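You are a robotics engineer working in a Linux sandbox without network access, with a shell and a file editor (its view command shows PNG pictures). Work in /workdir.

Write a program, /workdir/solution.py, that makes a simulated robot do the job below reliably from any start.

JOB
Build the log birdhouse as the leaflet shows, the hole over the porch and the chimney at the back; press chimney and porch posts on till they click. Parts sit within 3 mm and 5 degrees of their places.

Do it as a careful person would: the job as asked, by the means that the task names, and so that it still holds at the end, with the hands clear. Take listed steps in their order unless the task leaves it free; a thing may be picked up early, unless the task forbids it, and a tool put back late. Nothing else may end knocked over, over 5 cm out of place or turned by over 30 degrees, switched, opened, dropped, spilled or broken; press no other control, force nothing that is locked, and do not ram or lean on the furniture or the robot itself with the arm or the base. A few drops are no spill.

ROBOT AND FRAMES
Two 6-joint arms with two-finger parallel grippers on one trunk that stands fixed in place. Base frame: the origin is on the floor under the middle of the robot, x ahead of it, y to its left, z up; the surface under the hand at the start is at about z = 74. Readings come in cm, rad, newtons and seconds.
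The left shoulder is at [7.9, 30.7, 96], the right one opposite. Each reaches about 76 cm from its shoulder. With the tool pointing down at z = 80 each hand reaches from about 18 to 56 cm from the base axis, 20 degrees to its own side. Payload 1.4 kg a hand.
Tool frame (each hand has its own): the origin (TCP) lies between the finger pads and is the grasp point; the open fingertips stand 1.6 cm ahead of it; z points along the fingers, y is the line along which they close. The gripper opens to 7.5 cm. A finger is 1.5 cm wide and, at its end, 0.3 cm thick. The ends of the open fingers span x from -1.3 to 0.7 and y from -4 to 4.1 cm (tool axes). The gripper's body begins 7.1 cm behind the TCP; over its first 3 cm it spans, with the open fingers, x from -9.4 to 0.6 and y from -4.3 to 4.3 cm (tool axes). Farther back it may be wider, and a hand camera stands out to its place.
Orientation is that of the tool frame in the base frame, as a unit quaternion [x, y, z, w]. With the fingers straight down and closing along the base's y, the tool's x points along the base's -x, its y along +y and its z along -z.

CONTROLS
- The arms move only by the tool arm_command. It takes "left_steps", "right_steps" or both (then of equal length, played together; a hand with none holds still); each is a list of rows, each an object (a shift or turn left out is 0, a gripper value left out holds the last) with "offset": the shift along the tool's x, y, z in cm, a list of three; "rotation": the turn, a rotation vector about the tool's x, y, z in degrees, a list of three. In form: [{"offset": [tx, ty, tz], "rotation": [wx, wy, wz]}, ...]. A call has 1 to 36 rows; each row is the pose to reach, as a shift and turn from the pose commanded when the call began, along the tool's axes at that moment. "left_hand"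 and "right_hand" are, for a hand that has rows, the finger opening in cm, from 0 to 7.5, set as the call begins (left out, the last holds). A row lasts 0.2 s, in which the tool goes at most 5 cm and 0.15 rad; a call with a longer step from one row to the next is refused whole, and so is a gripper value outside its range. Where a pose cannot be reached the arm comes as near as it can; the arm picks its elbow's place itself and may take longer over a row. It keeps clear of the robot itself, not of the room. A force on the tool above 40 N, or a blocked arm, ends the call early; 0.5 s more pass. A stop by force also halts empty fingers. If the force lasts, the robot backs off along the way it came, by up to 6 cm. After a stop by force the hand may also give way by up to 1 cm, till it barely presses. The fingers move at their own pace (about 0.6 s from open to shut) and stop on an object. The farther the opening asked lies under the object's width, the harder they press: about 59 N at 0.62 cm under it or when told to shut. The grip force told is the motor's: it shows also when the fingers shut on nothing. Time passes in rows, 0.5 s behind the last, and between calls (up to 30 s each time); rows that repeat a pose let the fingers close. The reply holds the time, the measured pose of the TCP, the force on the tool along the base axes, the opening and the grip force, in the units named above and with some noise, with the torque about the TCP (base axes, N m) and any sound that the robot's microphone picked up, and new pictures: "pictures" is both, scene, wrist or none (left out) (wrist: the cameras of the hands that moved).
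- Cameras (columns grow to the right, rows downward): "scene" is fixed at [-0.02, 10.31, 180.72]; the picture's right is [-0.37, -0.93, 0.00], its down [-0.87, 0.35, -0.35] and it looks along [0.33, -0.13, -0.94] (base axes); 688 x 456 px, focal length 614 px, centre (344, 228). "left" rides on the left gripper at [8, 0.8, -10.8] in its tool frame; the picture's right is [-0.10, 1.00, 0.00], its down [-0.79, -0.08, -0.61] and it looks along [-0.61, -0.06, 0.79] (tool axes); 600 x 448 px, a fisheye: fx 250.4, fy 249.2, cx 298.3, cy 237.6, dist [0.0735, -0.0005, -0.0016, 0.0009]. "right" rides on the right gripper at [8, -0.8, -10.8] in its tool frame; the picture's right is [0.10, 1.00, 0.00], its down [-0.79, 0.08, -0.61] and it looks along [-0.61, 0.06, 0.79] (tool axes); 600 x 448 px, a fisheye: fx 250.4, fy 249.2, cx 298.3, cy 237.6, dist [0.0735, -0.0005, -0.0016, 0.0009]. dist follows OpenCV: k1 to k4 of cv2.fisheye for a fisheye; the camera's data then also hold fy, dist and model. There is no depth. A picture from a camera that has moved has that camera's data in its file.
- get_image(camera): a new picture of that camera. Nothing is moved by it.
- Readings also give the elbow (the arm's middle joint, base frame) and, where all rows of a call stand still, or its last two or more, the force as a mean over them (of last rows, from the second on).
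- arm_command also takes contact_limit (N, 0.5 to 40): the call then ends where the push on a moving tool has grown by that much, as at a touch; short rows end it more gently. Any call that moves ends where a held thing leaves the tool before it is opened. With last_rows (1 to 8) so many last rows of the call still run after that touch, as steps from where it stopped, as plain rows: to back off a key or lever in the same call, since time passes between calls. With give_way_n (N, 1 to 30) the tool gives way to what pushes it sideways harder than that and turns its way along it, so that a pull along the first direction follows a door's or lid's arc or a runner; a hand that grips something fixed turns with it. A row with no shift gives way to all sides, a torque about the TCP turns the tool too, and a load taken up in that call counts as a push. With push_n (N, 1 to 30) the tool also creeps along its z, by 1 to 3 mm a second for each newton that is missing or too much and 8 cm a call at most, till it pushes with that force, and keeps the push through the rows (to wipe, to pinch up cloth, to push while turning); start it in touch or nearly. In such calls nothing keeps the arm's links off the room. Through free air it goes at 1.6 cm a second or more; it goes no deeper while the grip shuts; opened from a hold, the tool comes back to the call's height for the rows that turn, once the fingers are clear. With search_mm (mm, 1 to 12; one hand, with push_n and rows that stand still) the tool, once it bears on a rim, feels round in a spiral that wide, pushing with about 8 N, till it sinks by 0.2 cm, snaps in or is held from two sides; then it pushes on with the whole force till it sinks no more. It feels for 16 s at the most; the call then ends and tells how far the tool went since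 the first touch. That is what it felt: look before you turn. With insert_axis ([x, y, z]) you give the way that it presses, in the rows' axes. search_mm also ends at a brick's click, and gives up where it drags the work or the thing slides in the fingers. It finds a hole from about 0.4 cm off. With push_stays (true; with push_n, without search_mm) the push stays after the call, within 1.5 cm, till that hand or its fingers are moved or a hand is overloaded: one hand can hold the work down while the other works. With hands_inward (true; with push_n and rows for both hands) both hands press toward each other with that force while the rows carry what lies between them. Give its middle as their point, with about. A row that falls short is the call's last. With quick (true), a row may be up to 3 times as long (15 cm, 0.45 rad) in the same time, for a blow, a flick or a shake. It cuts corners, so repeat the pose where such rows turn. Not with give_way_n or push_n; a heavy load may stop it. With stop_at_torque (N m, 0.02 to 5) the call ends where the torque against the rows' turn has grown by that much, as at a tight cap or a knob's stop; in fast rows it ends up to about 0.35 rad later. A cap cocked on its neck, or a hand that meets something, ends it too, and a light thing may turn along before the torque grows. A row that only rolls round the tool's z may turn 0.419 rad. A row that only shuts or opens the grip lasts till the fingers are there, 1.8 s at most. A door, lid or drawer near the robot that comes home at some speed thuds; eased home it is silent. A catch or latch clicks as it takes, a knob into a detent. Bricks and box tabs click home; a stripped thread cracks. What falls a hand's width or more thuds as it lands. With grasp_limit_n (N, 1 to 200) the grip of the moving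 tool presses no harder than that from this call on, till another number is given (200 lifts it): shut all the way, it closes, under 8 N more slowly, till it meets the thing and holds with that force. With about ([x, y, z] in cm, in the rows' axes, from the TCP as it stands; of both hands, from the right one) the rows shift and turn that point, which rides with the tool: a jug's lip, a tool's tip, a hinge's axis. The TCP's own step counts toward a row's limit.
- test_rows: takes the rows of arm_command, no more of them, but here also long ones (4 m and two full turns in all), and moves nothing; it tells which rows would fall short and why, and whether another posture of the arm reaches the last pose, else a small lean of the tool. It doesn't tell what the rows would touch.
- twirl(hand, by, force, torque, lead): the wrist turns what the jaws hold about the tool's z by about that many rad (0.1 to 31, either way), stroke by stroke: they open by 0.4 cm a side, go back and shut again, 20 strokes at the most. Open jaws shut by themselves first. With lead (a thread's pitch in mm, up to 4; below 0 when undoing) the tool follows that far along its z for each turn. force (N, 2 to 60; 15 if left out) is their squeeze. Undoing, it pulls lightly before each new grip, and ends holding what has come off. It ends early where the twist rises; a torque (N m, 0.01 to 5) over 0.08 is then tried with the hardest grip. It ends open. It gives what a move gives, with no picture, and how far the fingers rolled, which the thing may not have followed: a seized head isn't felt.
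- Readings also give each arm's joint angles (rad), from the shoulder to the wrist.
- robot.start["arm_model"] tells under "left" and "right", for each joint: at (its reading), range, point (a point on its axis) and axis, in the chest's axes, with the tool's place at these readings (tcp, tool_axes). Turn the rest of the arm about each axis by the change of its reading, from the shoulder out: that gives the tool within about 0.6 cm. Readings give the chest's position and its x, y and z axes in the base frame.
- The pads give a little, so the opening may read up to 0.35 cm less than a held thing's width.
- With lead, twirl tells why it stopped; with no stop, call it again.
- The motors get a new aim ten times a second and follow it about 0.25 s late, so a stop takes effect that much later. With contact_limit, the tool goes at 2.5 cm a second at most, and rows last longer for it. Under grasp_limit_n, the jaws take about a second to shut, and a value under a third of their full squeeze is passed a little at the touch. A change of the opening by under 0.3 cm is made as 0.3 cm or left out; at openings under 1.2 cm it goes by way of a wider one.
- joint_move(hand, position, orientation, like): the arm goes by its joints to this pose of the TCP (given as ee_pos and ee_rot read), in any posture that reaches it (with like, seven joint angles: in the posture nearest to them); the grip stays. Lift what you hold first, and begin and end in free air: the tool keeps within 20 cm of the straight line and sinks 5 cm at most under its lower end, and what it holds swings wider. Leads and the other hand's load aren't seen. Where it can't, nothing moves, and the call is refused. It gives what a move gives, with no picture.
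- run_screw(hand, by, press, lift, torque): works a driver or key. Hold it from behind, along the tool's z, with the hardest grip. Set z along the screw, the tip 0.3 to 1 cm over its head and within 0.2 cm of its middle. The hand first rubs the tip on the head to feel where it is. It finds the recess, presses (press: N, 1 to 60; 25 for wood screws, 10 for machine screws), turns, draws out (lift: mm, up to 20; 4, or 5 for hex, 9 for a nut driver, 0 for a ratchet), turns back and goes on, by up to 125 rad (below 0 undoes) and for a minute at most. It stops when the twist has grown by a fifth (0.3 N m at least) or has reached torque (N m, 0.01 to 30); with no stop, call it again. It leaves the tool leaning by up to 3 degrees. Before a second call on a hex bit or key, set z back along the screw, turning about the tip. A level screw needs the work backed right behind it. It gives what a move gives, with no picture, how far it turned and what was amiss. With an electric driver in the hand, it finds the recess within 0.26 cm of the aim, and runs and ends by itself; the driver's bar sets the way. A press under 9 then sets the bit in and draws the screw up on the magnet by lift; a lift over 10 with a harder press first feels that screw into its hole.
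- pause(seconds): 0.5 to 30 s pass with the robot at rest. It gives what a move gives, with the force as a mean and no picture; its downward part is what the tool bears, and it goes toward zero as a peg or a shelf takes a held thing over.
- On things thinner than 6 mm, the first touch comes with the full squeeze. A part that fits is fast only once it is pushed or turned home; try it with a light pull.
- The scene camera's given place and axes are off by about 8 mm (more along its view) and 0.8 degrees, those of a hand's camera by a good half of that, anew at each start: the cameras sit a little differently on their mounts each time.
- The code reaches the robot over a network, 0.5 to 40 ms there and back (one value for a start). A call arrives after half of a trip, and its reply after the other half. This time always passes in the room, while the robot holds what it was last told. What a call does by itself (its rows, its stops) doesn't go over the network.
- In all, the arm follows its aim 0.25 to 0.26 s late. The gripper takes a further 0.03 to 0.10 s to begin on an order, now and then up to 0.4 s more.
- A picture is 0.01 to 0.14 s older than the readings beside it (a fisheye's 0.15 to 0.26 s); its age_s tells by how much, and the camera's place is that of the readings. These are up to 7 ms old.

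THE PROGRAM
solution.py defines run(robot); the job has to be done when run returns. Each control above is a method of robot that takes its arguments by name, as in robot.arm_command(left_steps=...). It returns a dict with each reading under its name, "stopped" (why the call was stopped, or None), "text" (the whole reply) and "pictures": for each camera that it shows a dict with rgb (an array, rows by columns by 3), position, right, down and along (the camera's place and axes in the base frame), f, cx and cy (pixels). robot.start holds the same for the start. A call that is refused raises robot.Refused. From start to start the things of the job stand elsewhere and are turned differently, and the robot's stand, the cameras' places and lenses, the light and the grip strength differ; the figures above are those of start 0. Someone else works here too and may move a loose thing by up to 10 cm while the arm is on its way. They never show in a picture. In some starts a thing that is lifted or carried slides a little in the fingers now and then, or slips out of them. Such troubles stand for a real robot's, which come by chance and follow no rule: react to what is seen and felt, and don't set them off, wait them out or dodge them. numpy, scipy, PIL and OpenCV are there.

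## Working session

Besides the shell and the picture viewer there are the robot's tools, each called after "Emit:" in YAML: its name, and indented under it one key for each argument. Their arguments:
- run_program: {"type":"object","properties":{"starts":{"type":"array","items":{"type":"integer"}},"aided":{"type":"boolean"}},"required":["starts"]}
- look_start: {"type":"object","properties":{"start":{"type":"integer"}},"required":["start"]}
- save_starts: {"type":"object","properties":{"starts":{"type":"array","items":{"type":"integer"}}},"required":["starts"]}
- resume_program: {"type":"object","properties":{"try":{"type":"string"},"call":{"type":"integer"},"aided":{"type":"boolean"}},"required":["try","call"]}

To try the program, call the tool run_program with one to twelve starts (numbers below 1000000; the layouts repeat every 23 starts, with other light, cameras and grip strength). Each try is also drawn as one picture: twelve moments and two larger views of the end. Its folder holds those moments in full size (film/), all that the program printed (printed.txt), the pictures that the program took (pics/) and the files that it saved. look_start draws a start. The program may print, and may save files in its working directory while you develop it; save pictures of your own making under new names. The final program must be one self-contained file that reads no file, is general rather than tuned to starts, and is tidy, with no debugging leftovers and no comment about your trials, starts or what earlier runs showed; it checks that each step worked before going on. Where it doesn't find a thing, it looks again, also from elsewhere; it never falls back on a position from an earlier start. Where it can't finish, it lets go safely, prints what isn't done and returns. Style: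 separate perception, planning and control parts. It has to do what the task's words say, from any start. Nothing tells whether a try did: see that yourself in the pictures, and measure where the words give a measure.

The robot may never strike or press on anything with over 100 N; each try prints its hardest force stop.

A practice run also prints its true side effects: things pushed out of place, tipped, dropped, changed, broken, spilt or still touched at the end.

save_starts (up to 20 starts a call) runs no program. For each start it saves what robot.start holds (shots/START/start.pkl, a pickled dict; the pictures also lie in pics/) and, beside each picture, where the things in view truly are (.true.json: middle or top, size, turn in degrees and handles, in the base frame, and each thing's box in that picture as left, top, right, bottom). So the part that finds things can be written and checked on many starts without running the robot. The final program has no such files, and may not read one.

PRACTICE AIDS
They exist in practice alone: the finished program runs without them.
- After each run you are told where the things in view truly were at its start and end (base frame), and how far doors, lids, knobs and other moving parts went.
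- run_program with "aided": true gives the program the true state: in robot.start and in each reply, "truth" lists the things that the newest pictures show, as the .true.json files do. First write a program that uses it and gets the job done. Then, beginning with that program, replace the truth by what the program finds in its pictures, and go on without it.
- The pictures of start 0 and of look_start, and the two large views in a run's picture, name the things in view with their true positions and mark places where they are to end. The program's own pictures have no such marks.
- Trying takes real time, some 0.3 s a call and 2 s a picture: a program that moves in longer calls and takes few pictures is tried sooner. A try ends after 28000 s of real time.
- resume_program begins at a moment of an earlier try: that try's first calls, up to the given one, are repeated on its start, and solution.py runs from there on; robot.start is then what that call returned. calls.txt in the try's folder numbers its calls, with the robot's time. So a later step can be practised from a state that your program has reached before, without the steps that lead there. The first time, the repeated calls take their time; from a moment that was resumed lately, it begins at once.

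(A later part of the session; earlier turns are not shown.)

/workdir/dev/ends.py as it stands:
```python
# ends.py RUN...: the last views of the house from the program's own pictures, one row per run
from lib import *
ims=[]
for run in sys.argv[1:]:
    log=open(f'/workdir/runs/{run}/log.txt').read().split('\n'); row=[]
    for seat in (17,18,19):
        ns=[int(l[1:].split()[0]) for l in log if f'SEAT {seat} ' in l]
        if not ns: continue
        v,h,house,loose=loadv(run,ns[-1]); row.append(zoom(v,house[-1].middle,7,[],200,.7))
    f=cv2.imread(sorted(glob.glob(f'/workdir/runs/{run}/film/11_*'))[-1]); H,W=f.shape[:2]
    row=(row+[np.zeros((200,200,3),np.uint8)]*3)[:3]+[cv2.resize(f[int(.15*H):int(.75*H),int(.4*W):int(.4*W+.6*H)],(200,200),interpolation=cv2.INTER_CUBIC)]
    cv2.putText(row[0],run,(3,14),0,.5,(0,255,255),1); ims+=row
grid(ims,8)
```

Emit:
run_program:
  starts: [64,65,66,67,68,69]

```text
start 64: the program ran to its end; ended at 1203 s after 812 calls; force stops 0; side effects: none; picture: runs/039_start64/film.png
truly, at the start (base frame, cm): birdhouse floor middle [54.3, -13.2, 79.4], turned -9.0 degrees; long plain log middle [35.1, -6.6, 75.0], turned -128.0 degrees; long plain log middle [55.3, 0.5, 75.0], turned 1.0 degrees; short plain log middle [35.8, -23.4, 75.0], turned 23.0 degrees; short plain log middle [34.0, -31.4, 75.0], turned -4.0 degrees; long plain log middle [31.8, 4.0, 75.0], turned -3.0 degrees; long plain log middle [54.2, 5.5, 75.0], turned -5.0 degrees; short green log middle [33.9, -36.8, 75.0], turned -5.0 degrees; short green log middle [32.3, -52.1, 75.0], turned 2.0 degrees; long green log middle [33.2, 10.4, 75.0], turned -177.0 degrees; long green log middle [54.8, 15.5, 75.0], turned 4.0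 degrees; short plain log middle [32.2, -42.0, 75.0], turned -5.0 degrees; short plain log middle [31.3, -47.5, 75.0], turned 0.0 degrees; long plain log middle [34.3, 17.4, 75.0], turned -2.0 degrees; long plain log middle [57.3, 10.6, 75.0], turned 3.0 degrees; gable with a hole middle [34.6, 21.9, 77.7], turned 5.0 degrees
truly, at the end (base frame, cm): birdhouse floor middle [44.5, -14.8, 79.4], turned -32.0 degrees; long plain log middle [48.0, -9.2, 76.6], turned 148.0 degrees; long plain log middle [43.5, -16.4, 78.6], turned -32.0 degrees; short plain log middle [50.4, -15.7, 77.6], turned 58.0 degrees; short plain log middle [41.1, -10.0, 77.6], turned 58.0 degrees; long plain log middle [43.5, -16.4, 76.6], turned -32.0 degrees; long plain log middle [47.9, -9.3, 78.6], turned -32.0 degrees; short green log middle [50.4, -15.7, 79.6], turned 58.0 degrees; short green log middle [41.0, -9.9, 79.6], turned 58.0 degrees; long green log middle [48.0, -9.2, 80.6], turned 148.0 degrees; long green log middle [43.5, -16.3, 80.6], turned -32.0 degrees; short plain log middle [50.4, -15.7, 81.6], turned 58.0 degrees; short plain log middle [41.0, -9.9, 81.6], turned 58.0 degrees; long plain log middle [43.5, -16.3, 82.6], turned 148.0 degrees; long plain log middle [48.0, -9.3, 82.6], turned -32.0 degrees; gable with a hole middle [43.4, -16.4, 87.2], turned 148.0 degrees
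Setback: the long green log does not go on.
Setback: the chimney lies otherwise than planned for.
The birdhouse is built.
todo 0 calls 812 cpu 163

start 65: the program ran to its end; ended at 1251 s after 789 calls; force stops 0; side effects: none; picture: runs/039_start65/film.png
truly, at the start (base frame, cm): birdhouse floor middle [53.5, -3.0, 79.4], turned 12.0 degrees; long plain log middle [29.0, 9.8, 75.0], turned -66.0 degrees; long plain log middle [45.6, 11.7, 75.0], turned 0.0 degrees; short plain log middle [29.2, -6.9, 75.0], turned -61.0 degrees; short plain log middle [35.2, -17.3, 75.0], turned -1.0 degrees; long plain log middle [32.3, 21.5, 75.0], turned -2.0 degrees; long plain log middle [56.4, 20.3, 75.0], turned 11.0 degrees; short green log middle [37.0, -21.8, 75.0], turned -6.0 degrees; short green log middle [36.2, -37.5, 75.0], turned 7.0 degrees; long green log middle [35.3, 26.0, 75.0], turned 0.0 degrees; long green log middle [57.3, 30.7, 75.0], turned -2.0 degrees; short plain log middle [30.4, -27.7, 75.0], turned 0.0 degrees; short plain log middle [31.0, -31.3, 75.0], turned -1.0 degrees; long plain log middle [34.5, 30.5, 75.0], turned 0.0 degrees; long plain log middle [52.5, 25.5, 75.0], turned 0.0 degrees; gable with a hole middle [37.4, 34.4, 77.7], turned 3.0 degrees
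truly, at the end (base frame, cm): birdhouse floor middle [46.6, -4.4, 79.4], turned -47.0 degrees; long plain log middle [45.4, -5.7, 78.6], turned -47.0 degrees; long plain log middle [45.3, -5.7, 76.6], turned -47.0 degrees; short plain log middle [52.1, -6.8, 81.6], turned -137.0 degrees; short plain log middle [52.1, -6.9, 77.6], turned 43.0 degrees; long plain log middle [51.5, 0.0, 82.6], turned -47.0 degrees; long plain log middle [51.5, 0.1, 78.6], turned -47.0 degrees; short green log middle [52.2, -6.8, 79.6], turned 43.0 degrees; short green log middle [44.7, 1.2, 79.6], turned 43.0 degrees; long green log middle [45.4, -5.7, 80.6], turned -47.0 degrees; long green log middle [51.6, 0.0, 80.6], turned -47.0 degrees; short plain log middle [44.6, 1.2, 81.6], turned 43.0 degrees; short plain log middle [44.7, 1.2, 77.6], turned 43.0 degrees; long plain log middle [45.2, -5.6, 82.6], turned -47.0 degrees; long plain log middle [51.4, 0.1, 76.6], turned -48.0 degrees; gable with a hole middle [45.3, -5.7, 87.2], turned -47.0 degrees
The birdhouse is built.
todo 0 calls 789 cpu 207

start 66: the program ran to its end; ended at 1328 s after 876 calls; force stops 0; side effects: none; picture: runs/039_start66/film.png
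truly, at the start (base frame, cm): birdhouse floor middle [48.8, -3.9, 79.4], turned -89.0 degrees; long plain log middle [38.3, 8.8, 75.0], turned 7.0 degrees; long plain log middle [63.4, -1.0, 75.0], turned -83.0 degrees; short plain log middle [37.2, -17.3, 75.0], turned -2.0 degrees; short plain log middle [39.4, -22.6, 75.0], turned -3.0 degrees; long plain log middle [40.0, 15.6, 75.0], turned 3.0 degrees; long plain log middle [57.6, 13.9, 75.0], turned -2.0 degrees; short green log middle [38.0, -26.5, 75.0], turned 0.0 degrees; short green log middle [41.5, -41.2, 75.0], turned 2.0 degrees; long green log middle [38.1, 21.4, 75.0], turned -4.0 degrees; long green log middle [63.6, 27.9, 75.0], turned -5.0 degrees; short plain log middle [37.3, -31.1, 75.0], turned 5.0 degrees; short plain log middle [39.2, -35.7, 75.0], turned 1.0 degrees; long plain log middle [40.6, 26.5, 75.0], turned 0.0 degrees; long plain log middle [55.2, 20.4, 75.0], turned 2.0 degrees; gable with a hole middle [43.2, 32.6, 77.7], turned -7.0 degrees
truly, at the end (base frame, cm): birdhouse floor middle [44.4, -1.5, 79.4], turned -67.0 degrees; long plain log middle [50.5, 1.0, 76.6], turned -67.0 degrees; long plain log middle [42.8, -2.2, 82.6], turned -67.0 degrees; short plain log middle [44.5, 4.6, 81.6], turned 23.0 degrees; short plain log middle [44.5, 4.6, 77.6], turned 23.0 degrees; long plain log middle [42.7, -2.2, 78.6], turned -67.0 degrees; short green log middle [48.7, -5.7, 79.6], turned 23.0 degrees; short green log middle [44.4, 4.5, 79.6], turned 23.0 degrees; long green log middle [42.7, -2.2, 80.6], turned -67.0 degrees; short plain log middle [48.8, -5.6, 81.6], turned 23.0 degrees; short plain log middle [48.7, -5.7, 77.6], turned 23.0 degrees; long plain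 log middle [42.7, -2.2, 76.6], turned -67.0 degrees; long plain log middle [50.5, 1.1, 78.6], turned -67.0 degrees; gable with a hole middle [42.8, -2.1, 87.2], turned -67.0 degrees; birdhouse roof middle [46.6, -0.4, 88.7], turned -67.0 degrees; porch post middle [39.1, -9.1, 78.0], turned 94.0 degrees
Setback: the long green log lies otherwise than planned for.
Setback: the long green log lies otherwise than planned for.
Setback: a long plain log is not where it was.
Setback: a roof is not where it was.
Setback: the roof did not stay where it was put.
Setback: a porch post is not where it was.
The birdhouse is built.
todo 0 calls 876 cpu 183

start 67: the program ran to its end; ended at 1375 s after 909 calls; force stops 0; side effects: none; picture: runs/039_start67/film.png
truly, at the start (base frame, cm): birdhouse floor middle [55.2, -2.8, 79.4], turned -101.0 degrees; long plain log middle [38.4, 10.8, 75.0], turned 0.0 degrees; long plain log middle [58.9, 10.5, 75.0], turned -180.0 degrees; short plain log middle [38.6, -8.8, 75.0], turned -103.0 degrees; short plain log middle [44.5, -18.0, 75.0], turned -1.0 degrees; long plain log middle [37.5, 15.1, 75.0], turned -6.0 degrees; long plain log middle [59.1, 14.7, 75.0], turned 4.0 degrees; short green log middle [47.2, -24.3, 75.0], turned 1.0 degrees; short green log middle [35.4, -44.4, 75.0], turned 26.0 degrees; long green log middle [36.8, 20.9, 75.0], turned -9.0 degrees; long green log middle [57.0, 24.7, 75.0], turned -4.0 degrees; short plain log middle [39.0, -31.0, 75.0], turned -14.0 degrees; short plain log middle [37.0, -36.9, 75.0], turned 3.0 degrees; long plain log middle [35.0, 27.4, 75.0], turned 177.0 degrees; long plain log middle [57.8, 19.4, 75.0], turned 2.0 degrees; gable with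 a hole middle [36.6, 31.7, 77.7], turned -2.0 degrees
truly, at the end (base frame, cm): birdhouse floor middle [45.0, -4.3, 79.4], turned -67.0 degrees; short plain log middle [45.1, 1.6, 81.6], turned -157.0 degrees; short plain log middle [49.3, -8.4, 77.6], turned 23.0 degrees; long plain log middle [43.3, -5.1, 76.6], turned -67.0 degrees; long plain log middle [43.4, -5.0, 78.6], turned -67.0 degrees; short green log middle [49.3, -8.5, 79.6], turned 23.0 degrees; short green log middle [45.1, 1.7, 79.6], turned 23.0 degrees; long green log middle [43.4, -5.0, 80.6], turned -67.0 degrees; long green log middle [51.1, -1.8, 80.6], turned -67.0 degrees; short plain log middle [45.1, 1.7, 77.6], turned 23.0 degrees; short plain log middle [49.4, -8.5, 81.6], turned 23.0 degrees; long plain log middle [43.3, -5.1, 82.6], turned 113.0 degrees; long plain log middle [51.1, -1.8, 76.6], turned -67.0 degrees; gable with a hole middle [43.3, -5.1, 87.2], turned -67.0 degrees; birdhouse roof middle [47.2, -3.5, 88.7], turned -67.0 degrees; porch post middle [35.9, -2.8, 78.0], turned -116.0 degrees
Setback: a roof is not where it was.
Setback: a porch post is not where it was.
Setback: the house does not look as expected.
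The birdhouse is built.
todo 0 calls 909 cpu 189

start 68: the program ran to its end; ended at 1059 s after 692 calls; force stops 0; side effects: none; picture: runs/039_start68/film.png
truly, at the start (base frame, cm): birdhouse floor middle [48.9, -6.6, 79.4], turned -88.0 degrees; long plain log middle [39.3, 5.8, 75.0], turned 1.0 degrees; long plain log middle [62.8, -8.6, 75.0], turned 94.0 degrees; short plain log middle [36.8, -21.1, 75.0], turned -165.0 degrees; short plain log middle [35.8, -27.0, 75.0], turned 5.0 degrees; long plain log middle [38.0, 10.7, 75.0], turned -3.0 degrees; long plain log middle [61.4, 9.6, 75.0], turned -4.0 degrees; short green log middle [39.7, -31.8, 75.0], turned 7.0 degrees; short green log middle [42.9, -46.8, 75.0], turned -4.0 degrees; long green log middle [37.7, 15.6, 75.0], turned 4.0 degrees; long green log middle [57.5, 20.5, 75.0], turned 0.0 degrees; short plain log middle [37.4, -36.7, 75.0], turned -2.0 degrees; short plain log middle [41.6, -40.9, 75.0], turned -2.0 degrees; long plain log middle [39.1, 22.0, 75.0], turned 0.0 degrees; long plain log middle [61.4, 15.1, 75.0], turned -10.0 degrees; gable with a hole middle [43.2, 27.0, 77.7], turned 7.0 degrees
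truly, at the end (base frame, cm): birdhouse floor middle [45.4, -5.5, 79.4], turned -77.0 degrees; long plain log middle [51.8, -4.0, 76.6], turned 103.0 degrees; long plain log middle [43.6, -5.9, 82.6], turned 103.0 degrees; short plain log middle [46.5, 0.5, 77.6], turned -167.0 degrees; short plain log middle [46.5, 0.5, 81.6], turned 13.0 degrees; long plain log middle [43.6, -5.9, 76.6], turned -77.0 degrees; long plain log middle [51.8, -4.0, 82.6], turned -77.0 degrees; short green log middle [48.9, -10.2, 79.6], turned 13.0 degrees; short green log middle [46.5, 0.5, 79.6], turned 13.0 degrees; long green log middle [43.6, -5.9, 80.6], turned -77.0 degrees; long green log middle [51.8, -4.0, 80.6], turned -77.0 degrees; short plain log middle [49.0, -10.2, 81.6], turned 13.0 degrees; short plain log middle [49.0, -10.2, 77.6], turned 13.0 degrees; long plain log middle [43.6, -5.8, 78.6], turned -77.0 degrees; long plain log middle [51.8, -3.9, 78.6], turned -77.0 degrees; gable with a hole middle [43.6, -5.8, 87.2], turned -77.0 degrees
The birdhouse is built.
todo 0 calls 692 cpu 140

start 69: the program ran to its end; ended at 1129 s after 716 calls; force stops 0; side effects: none; picture: runs/039_start69/film.png
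truly, at the start (base frame, cm): birdhouse floor middle [41.3, -11.7, 79.4], turned -179.0 degrees; long plain log middle [27.5, 1.8, 75.0], turned 7.0 degrees; long plain log middle [46.9, 6.0, 75.0], turned -5.0 degrees; short plain log middle [24.7, -11.3, 75.0], turned -136.0 degrees; short plain log middle [31.8, -26.4, 75.0], turned -9.0 degrees; long plain log middle [28.5, 8.9, 75.0], turned 5.0 degrees; long plain log middle [47.1, 10.5, 75.0], turned -1.0 degrees; short green log middle [27.2, -32.1, 75.0], turned 7.0 degrees; short green log middle [33.6, -45.7, 75.0], turned -5.0 degrees; long green log middle [29.4, 14.7, 75.0], turned 6.0 degrees; long green log middle [47.0, 20.0, 75.0], turned -6.0 degrees; short plain log middle [30.2, -37.2, 75.0], turned 0.0 degrees; short plain log middle [29.7, -40.7, 75.0], turned 1.0 degrees; long plain log middle [28.0, 20.5, 75.0], turned -3.0 degrees; long plain log middle [47.5, 14.7, 75.0], turned -1.0 degrees; gable with a hole middle [26.7, 25.4, 77.7], turned 7.0 degrees
truly, at the end (base frame, cm): birdhouse floor middle [42.1, -8.9, 79.4], turned 133.0 degrees; long plain log middle [43.4, -7.6, 78.6], turned -47.0 degrees; long plain log middle [37.3, -13.4, 78.6], turned -47.0 degrees; short plain log middle [44.1, -14.5, 81.6], turned -137.0 degrees; short plain log middle [36.5, -6.5, 77.6], turned 43.0 degrees; long plain log middle [37.3, -13.4, 82.6], turned -47.0 degrees; long plain log middle [43.4, -7.6, 76.6], turned -47.0 degrees; short green log middle [44.0, -14.5, 79.6], turned 44.0 degrees; short green log middle [36.5, -6.5, 79.6], turned 44.0 degrees; long green log middle [43.4, -7.6, 80.6], turned -47.0 degrees; long green log middle [37.2, -13.4, 80.6], turned -47.0 degrees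; short plain log middle [44.1, -14.5, 77.6], turned 43.0 degrees; short plain log middle [36.6, -6.5, 81.6], turned 43.0 degrees; long plain log middle [43.4, -7.7, 82.6], turned -47.0 degrees; long plain log middle [37.3, -13.5, 76.6], turned -47.0 degrees; gable with a hole middle [43.4, -7.7, 87.2], turned -47.0 degrees
Setback: the left arm stopped: out of reach.
Setback: the house does not look as expected.
Setback: the house does not look as expected.
The birdhouse is built.
todo 0 calls 716 cpu 149
```

```bash
cd /workdir; ls runs/039_start64 | grep -v pkl; ls runs/039_start64/film; ./py ends.py 037_start{58,59,60,62,63} 039_start{64,65,66,67,68,69}; grep -h -B6 "TROUBLE" runs/039_start64/log.txt | grep -v "glide\|look" | cut -c1-150 | head -12; grep -B8 -m1 "TROUBLE" runs/039_start69/log.txt | cut -c1-330
```

```text
calls.txt
film
film.png
log.txt
pics
printed.txt
solution.py
00_0s.png
01_42s.png
02_111s.png
03_141s.png
04_204s.png
05_283s.png
06_396s.png
07_550s.png
08_763s.png
09_891s.png
10_1046s.png
11_1203s.png
[394 577s]    held sup 0.86/68 [-0.08  0.    0.18  0.   -0.49  0.08] 0.1s
[394 577s]    house sup 0.77/739 [-0.13 -0.05  0.09  0.28  0.16 -0.09] 0.5s
[394 577s]    misfit [0.32 3.95]
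[395 580s] TROUBLE Trouble the long green log does not go on
--
[673 987s]    cmd right 21 {'right_hand': 7.5} w 7.46 F [0.3, -0.4, 0.6]  
[676 992s]    cmd right 21 {'right_hand': 4.2} w 4.16 F [-0.2, -0.5, 0.5]  
[677 992s]    part chimney joint 2 sup 0.77 [ 0.23  0.12 -0.   -0.    0.   -8.  ]
[677 992s]    house sup 0.77/617 [ 0.22  0.03  0.1  -0.14  0.22  0.03] 0.6s
[677 992s] TROUBLE Changed the chimney lies otherwise than planned for
[76 74s] STEP 0
[76 74s]   site [ 41.23 -11.1 ] -179 -> (array([42., -8.]), 133, ['short plain log']) 10.7s
[76 74s]  pick short plain log left [ 24.6 -10.9] up 1.0 pitch 20 w2.0/3.7 c0.4
[80 114s]    cmd left 29 {'left_hand': 3.7} w 3.71 F [-0.3, -0.4, 0.4]  
[81 114s]    look left [ 24.95 -10.42  79.52]
[81 114s]    part short plain log sup 0.88/191 [-0.14 -0.21  0.02 -0.11 -0.02 -0.14] 0.0s
[82 115s]      glide miss [-0.05  0.01 -0.03  0.27  0.03  0.22] F [-0.7, 1.7, -0.2]
[83 117s]    cmd left 5 {} w 3.71 F [-0.5, 0.0, 0.6]  left hand out of reach, approached as far as the arm can: row 4 (row 4: the arm would meet the robot's body; short by 0.4 cm and 0.0 rad)
[84 117s] TROUBLE Trouble the left arm stopped: out of reach
```

View /tmp/m1.png

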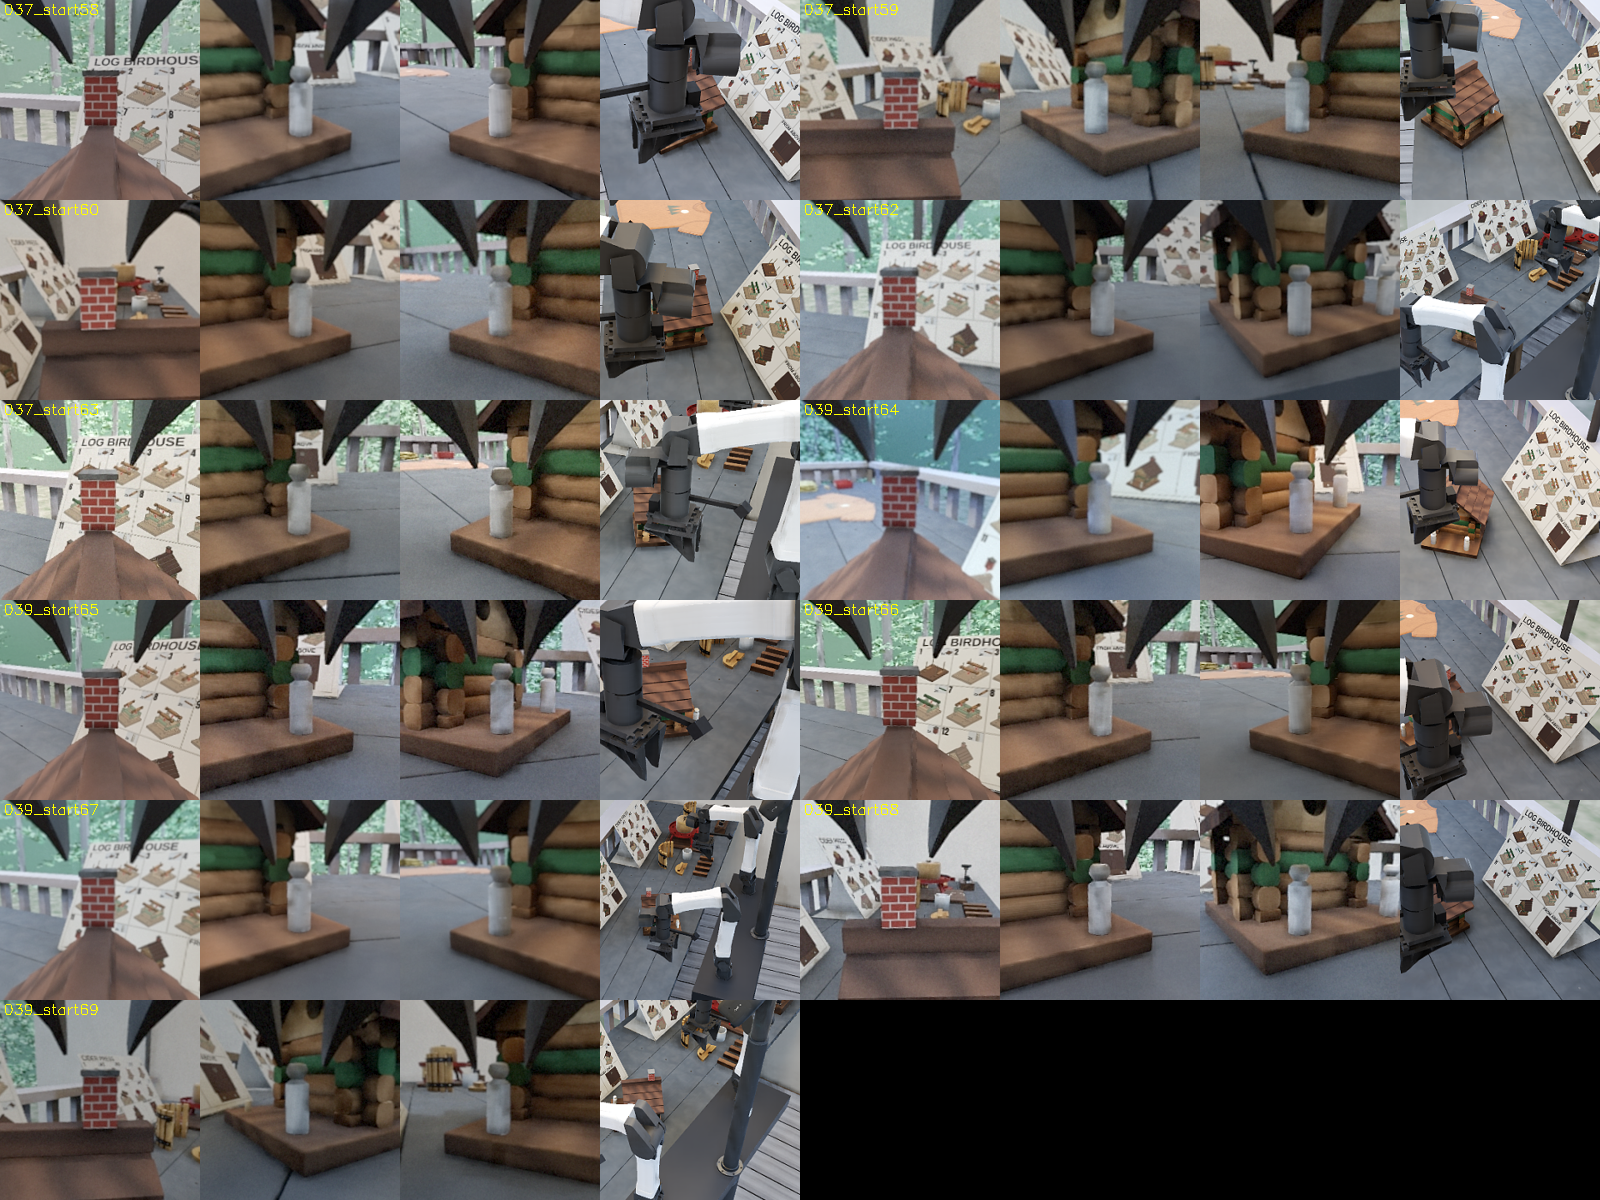

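```bash
cd /workdir; W=120 ./show 039_start64 335 425 "part porch|part chim|sway|glide|settle|house sup" | head -50; for r in 66 67; do grep -B3 -A3 "TROUBLE" runs/039_start$r/log.txt | grep -v "glide\|look \|cmd\|STEP\|^--" | cut -c1-135; done
```

```text
[339] insert 8 left [47.6 -8.5] up 1.0 pitch 35 w2.0/3.7 c0.2
[342] held sup 0.84/77 [-0.13 0.01 -0.07 0.05 0.09 -0.03]
[345] held sup 0.86/66 [-0.04 0.03 0.02 0.09 0. -0.07]
[352] held sup 0.86/68 [-0.09 -0.03 0.2 -0.05 -0.62 -0.08]
[352] misfit [0.36 3.88]
[354] held sup 0.83/79 [ 0.12 0.04 -0.21 -0.01 0.49 0.05]
[357] held sup 0.82/67 [ 0.02 -0.04 -0.02 -0.07 -0.06 -0.1 ]
[364] held sup 0.88/67 [-0.14 0.01 0.21 0.1 -0.42 0.09]
[364] misfit [0.32 3.69]
[365] probe 0.15
[366] held sup 0.82/80 [ 0.1 -0. -0.19 -0.15 0.5 -0.27]
[369] held sup 0.81/70 [ 0.04 0.03 -0.04 0.24 0.03 0.22]
[373] held sup 0.89/67 [-0.13 -0.03 0.2 -0.17 -0.74 -0.08]
[373] misfit [0.32 4. ]
[374] probe -0.15
[375] held sup 0.83/81 [ 0.09 -0. -0.2 -0.04 0.68 0.06]
[378] held sup 0.81/67 [ 0.04 0.02 0.03 0.17 -0.02 0.11]
[383] held sup 0.87/69 [-0.14 -0.04 0.16 -0.12 -0.52 -0.06]
[383] misfit [0.41 3.81]
[385] held sup 0.84/81 [ 0.14 0.01 -0.18 0.06 0.52 -0.07]
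[388] held sup 0.82/69 [-0.04 0. 0.02 0.06 0.02 0.04]
[394] held sup 0.86/68 [-0.08 0. 0.18 0. -0.49 0.08]
[394] misfit [0.32 3.95]
[395] TROUBLE Trouble the long green log does not go on
[398] held sup 0.82/77 [ 0.12 0.03 -0.18 -0. 0.59 -0.03]
[398] insert 9 left [ 43. -15.5] up 1.0 pitch 35 w2.0/3.7 c0.4
[401] held sup 0.92/68 [-0.06 -0. 0.11 0.17 -0.29 0.13]
[404] held sup 0.89/75 [ 0.06 -0.02 -0.1 -0.14 0.1 -0.18]
[409] held sup 0.86/68 [-0.11 -0.03 0.13 0.01 -0.37 0.01]
[409] misfit [0.3 4.01]
[414] SEAT 9 sup 0.90/170 [] [-0.02 0.01 -0. -0.23 -0.11 0.1 ]
[414] misfit [ 0.01 -0.06]
[414] pick long green log right [32.6 11. ] up 1.0 pitch 20 w2.0/3.7 c0.3
[419] part gable with a hole sup 0.93/200 [-0.16 -0.12 0.21 0.27 0.26 0.43]
[419] part long green log sup 0.93/207 [ 0.01 -0.04 0.02 0.06 -0.25 0.27]
[424] insert 8 right [47.4 -8.4] up 1.0 pitch 20 w2.0/3.7 c0.4
[362 543s]    part plain gable sup 0.94/173 [-0.3   0.06  0.31  0.15  0.22  0.02] 0.0s
[362 543s]    part long green log sup 0.75/154 [-0.54  0.12  0.2  89.5  -8.36 -0.12] 0.6s
[362 543s] TROUBLE Changed the long green log lies otherwise than planned for
[364 547s]  pick long green log left [64.  27.7] up -0.0 pitch 30 w2.0/3.7 c0.3
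[367 550s]    part plain gable sup 0.94/173 [-0.33  0.1   0.25  0.17  0.22  0.05] 0.0s
[367 550s]    part long green log sup 0.91/202 [  0.04   0.03   0.08 -89.68   8.28  -0.09] 0.5s
[367 550s] TROUBLE Changed the long green log lies otherwise than planned for
[369 554s]  pick long green log left [64.1 27.7] up 1.0 pitch 30 w2.0/3.7 c0.3
[496 739s] TROUBLE Lost a long plain log is not where it was
[498 742s]  look_at [68.03 -3.66 75.  ] (22,)
[673 974s]    part roof sup 0.13/290 [-0.65  0.09 -0.01  0.03 -0.03 -3.52] 0.0s
[673 974s] TROUBLE Lost a roof is not where it was
[675 976s]  look_at [ 59.22 -29.48  79.5 ] (28,)
[697 1012s]    part roof sup 0.39/271 [0.34 1.09 0.05 0.05 0.01 0.24] 0.0s
[697 1012s] TROUBLE Lost the roof did not stay where it was put
[699 1014s]  look_at [ 52.  -26.   79.5] (28,)
[791 1165s]    part porch post sup 0.29/103 [-0.46 -0.53  0.   -0.01  0.   -8.31] 0.1s
[791 1165s] TROUBLE Lost a porch post is not where it was
[793 1169s]  look_at [40.52 43.37 74.8 ] (22,)
[84 117s]  set_down right [ 60. -20.] up 1.0 pitch 25 w2.0/3.7 c0.2
[87 123s]    part roof sup 0.25/253 [ 0.18 -0.43 -0.05 -0.01 -0.04 -1.43] 0.1s
[87 123s] TROUBLE Lost a roof is not where it was
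[89 126s]  look_at [ 58.05 -36.45  79.5 ] (28,)
[815 1204s]    part porch post sup 0.03/102 [ -1.14   0.44   0.     0.    -0.   -35.63] 0.2s
[815 1204s] TROUBLE Lost a porch post is not where it was
[817 1207s]  look_at [47.77 29.17 74.8 ] (22,)
[879 1321s]    held sup 0.58/59 [-0.09 -0.03 -0.08  0.19 -0.11 -0.16] 0.5s
[879 1321s]    house sup 0.43/805 [-0.3  -0.38 -0.09 -0.33  0.05 -0.44] 0.6s
[881 1325s]  look_at [44.43 -5.69 77.  ] (30,)
```

```bash
cd /workdir; ls; wc -l src/*; grep -n "aside" src/*.py
```

```text
build
dev
pics
py
runs
shots
show
solution.py
src
start0
   249 src/10_geometry.py
   185 src/20_kit.py
   199 src/30_robot.py
   995 src/40_perception.py
   579 src/50_planning.py
   167 src/60_control.py
   597 src/70_job.py
  2971 total
src/40_perception.py:769:        for rest, aside in itertools.product(rests, (0.0, 0.8, -0.8)):
src/40_perception.py:770:            other = fit(thing.at(flat @ shift(y=aside) @ rest)) if best.support < 0.8 else best
src/70_job.py:30:        self.stuck, self.too_high = [], []      # parts that can't be put aside, and seats whose parts stay too high
src/70_job.py:301:        """Slides the floor to where the arms reach all the seats, once what is in the way has been put aside."""
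src/70_job.py:420:        aside, above = misfit(part, goal)
src/70_job.py:422:        if upright and above < seat.entry - 0.4 and aside < (1.0 if seat.clicks else 0.3):
```

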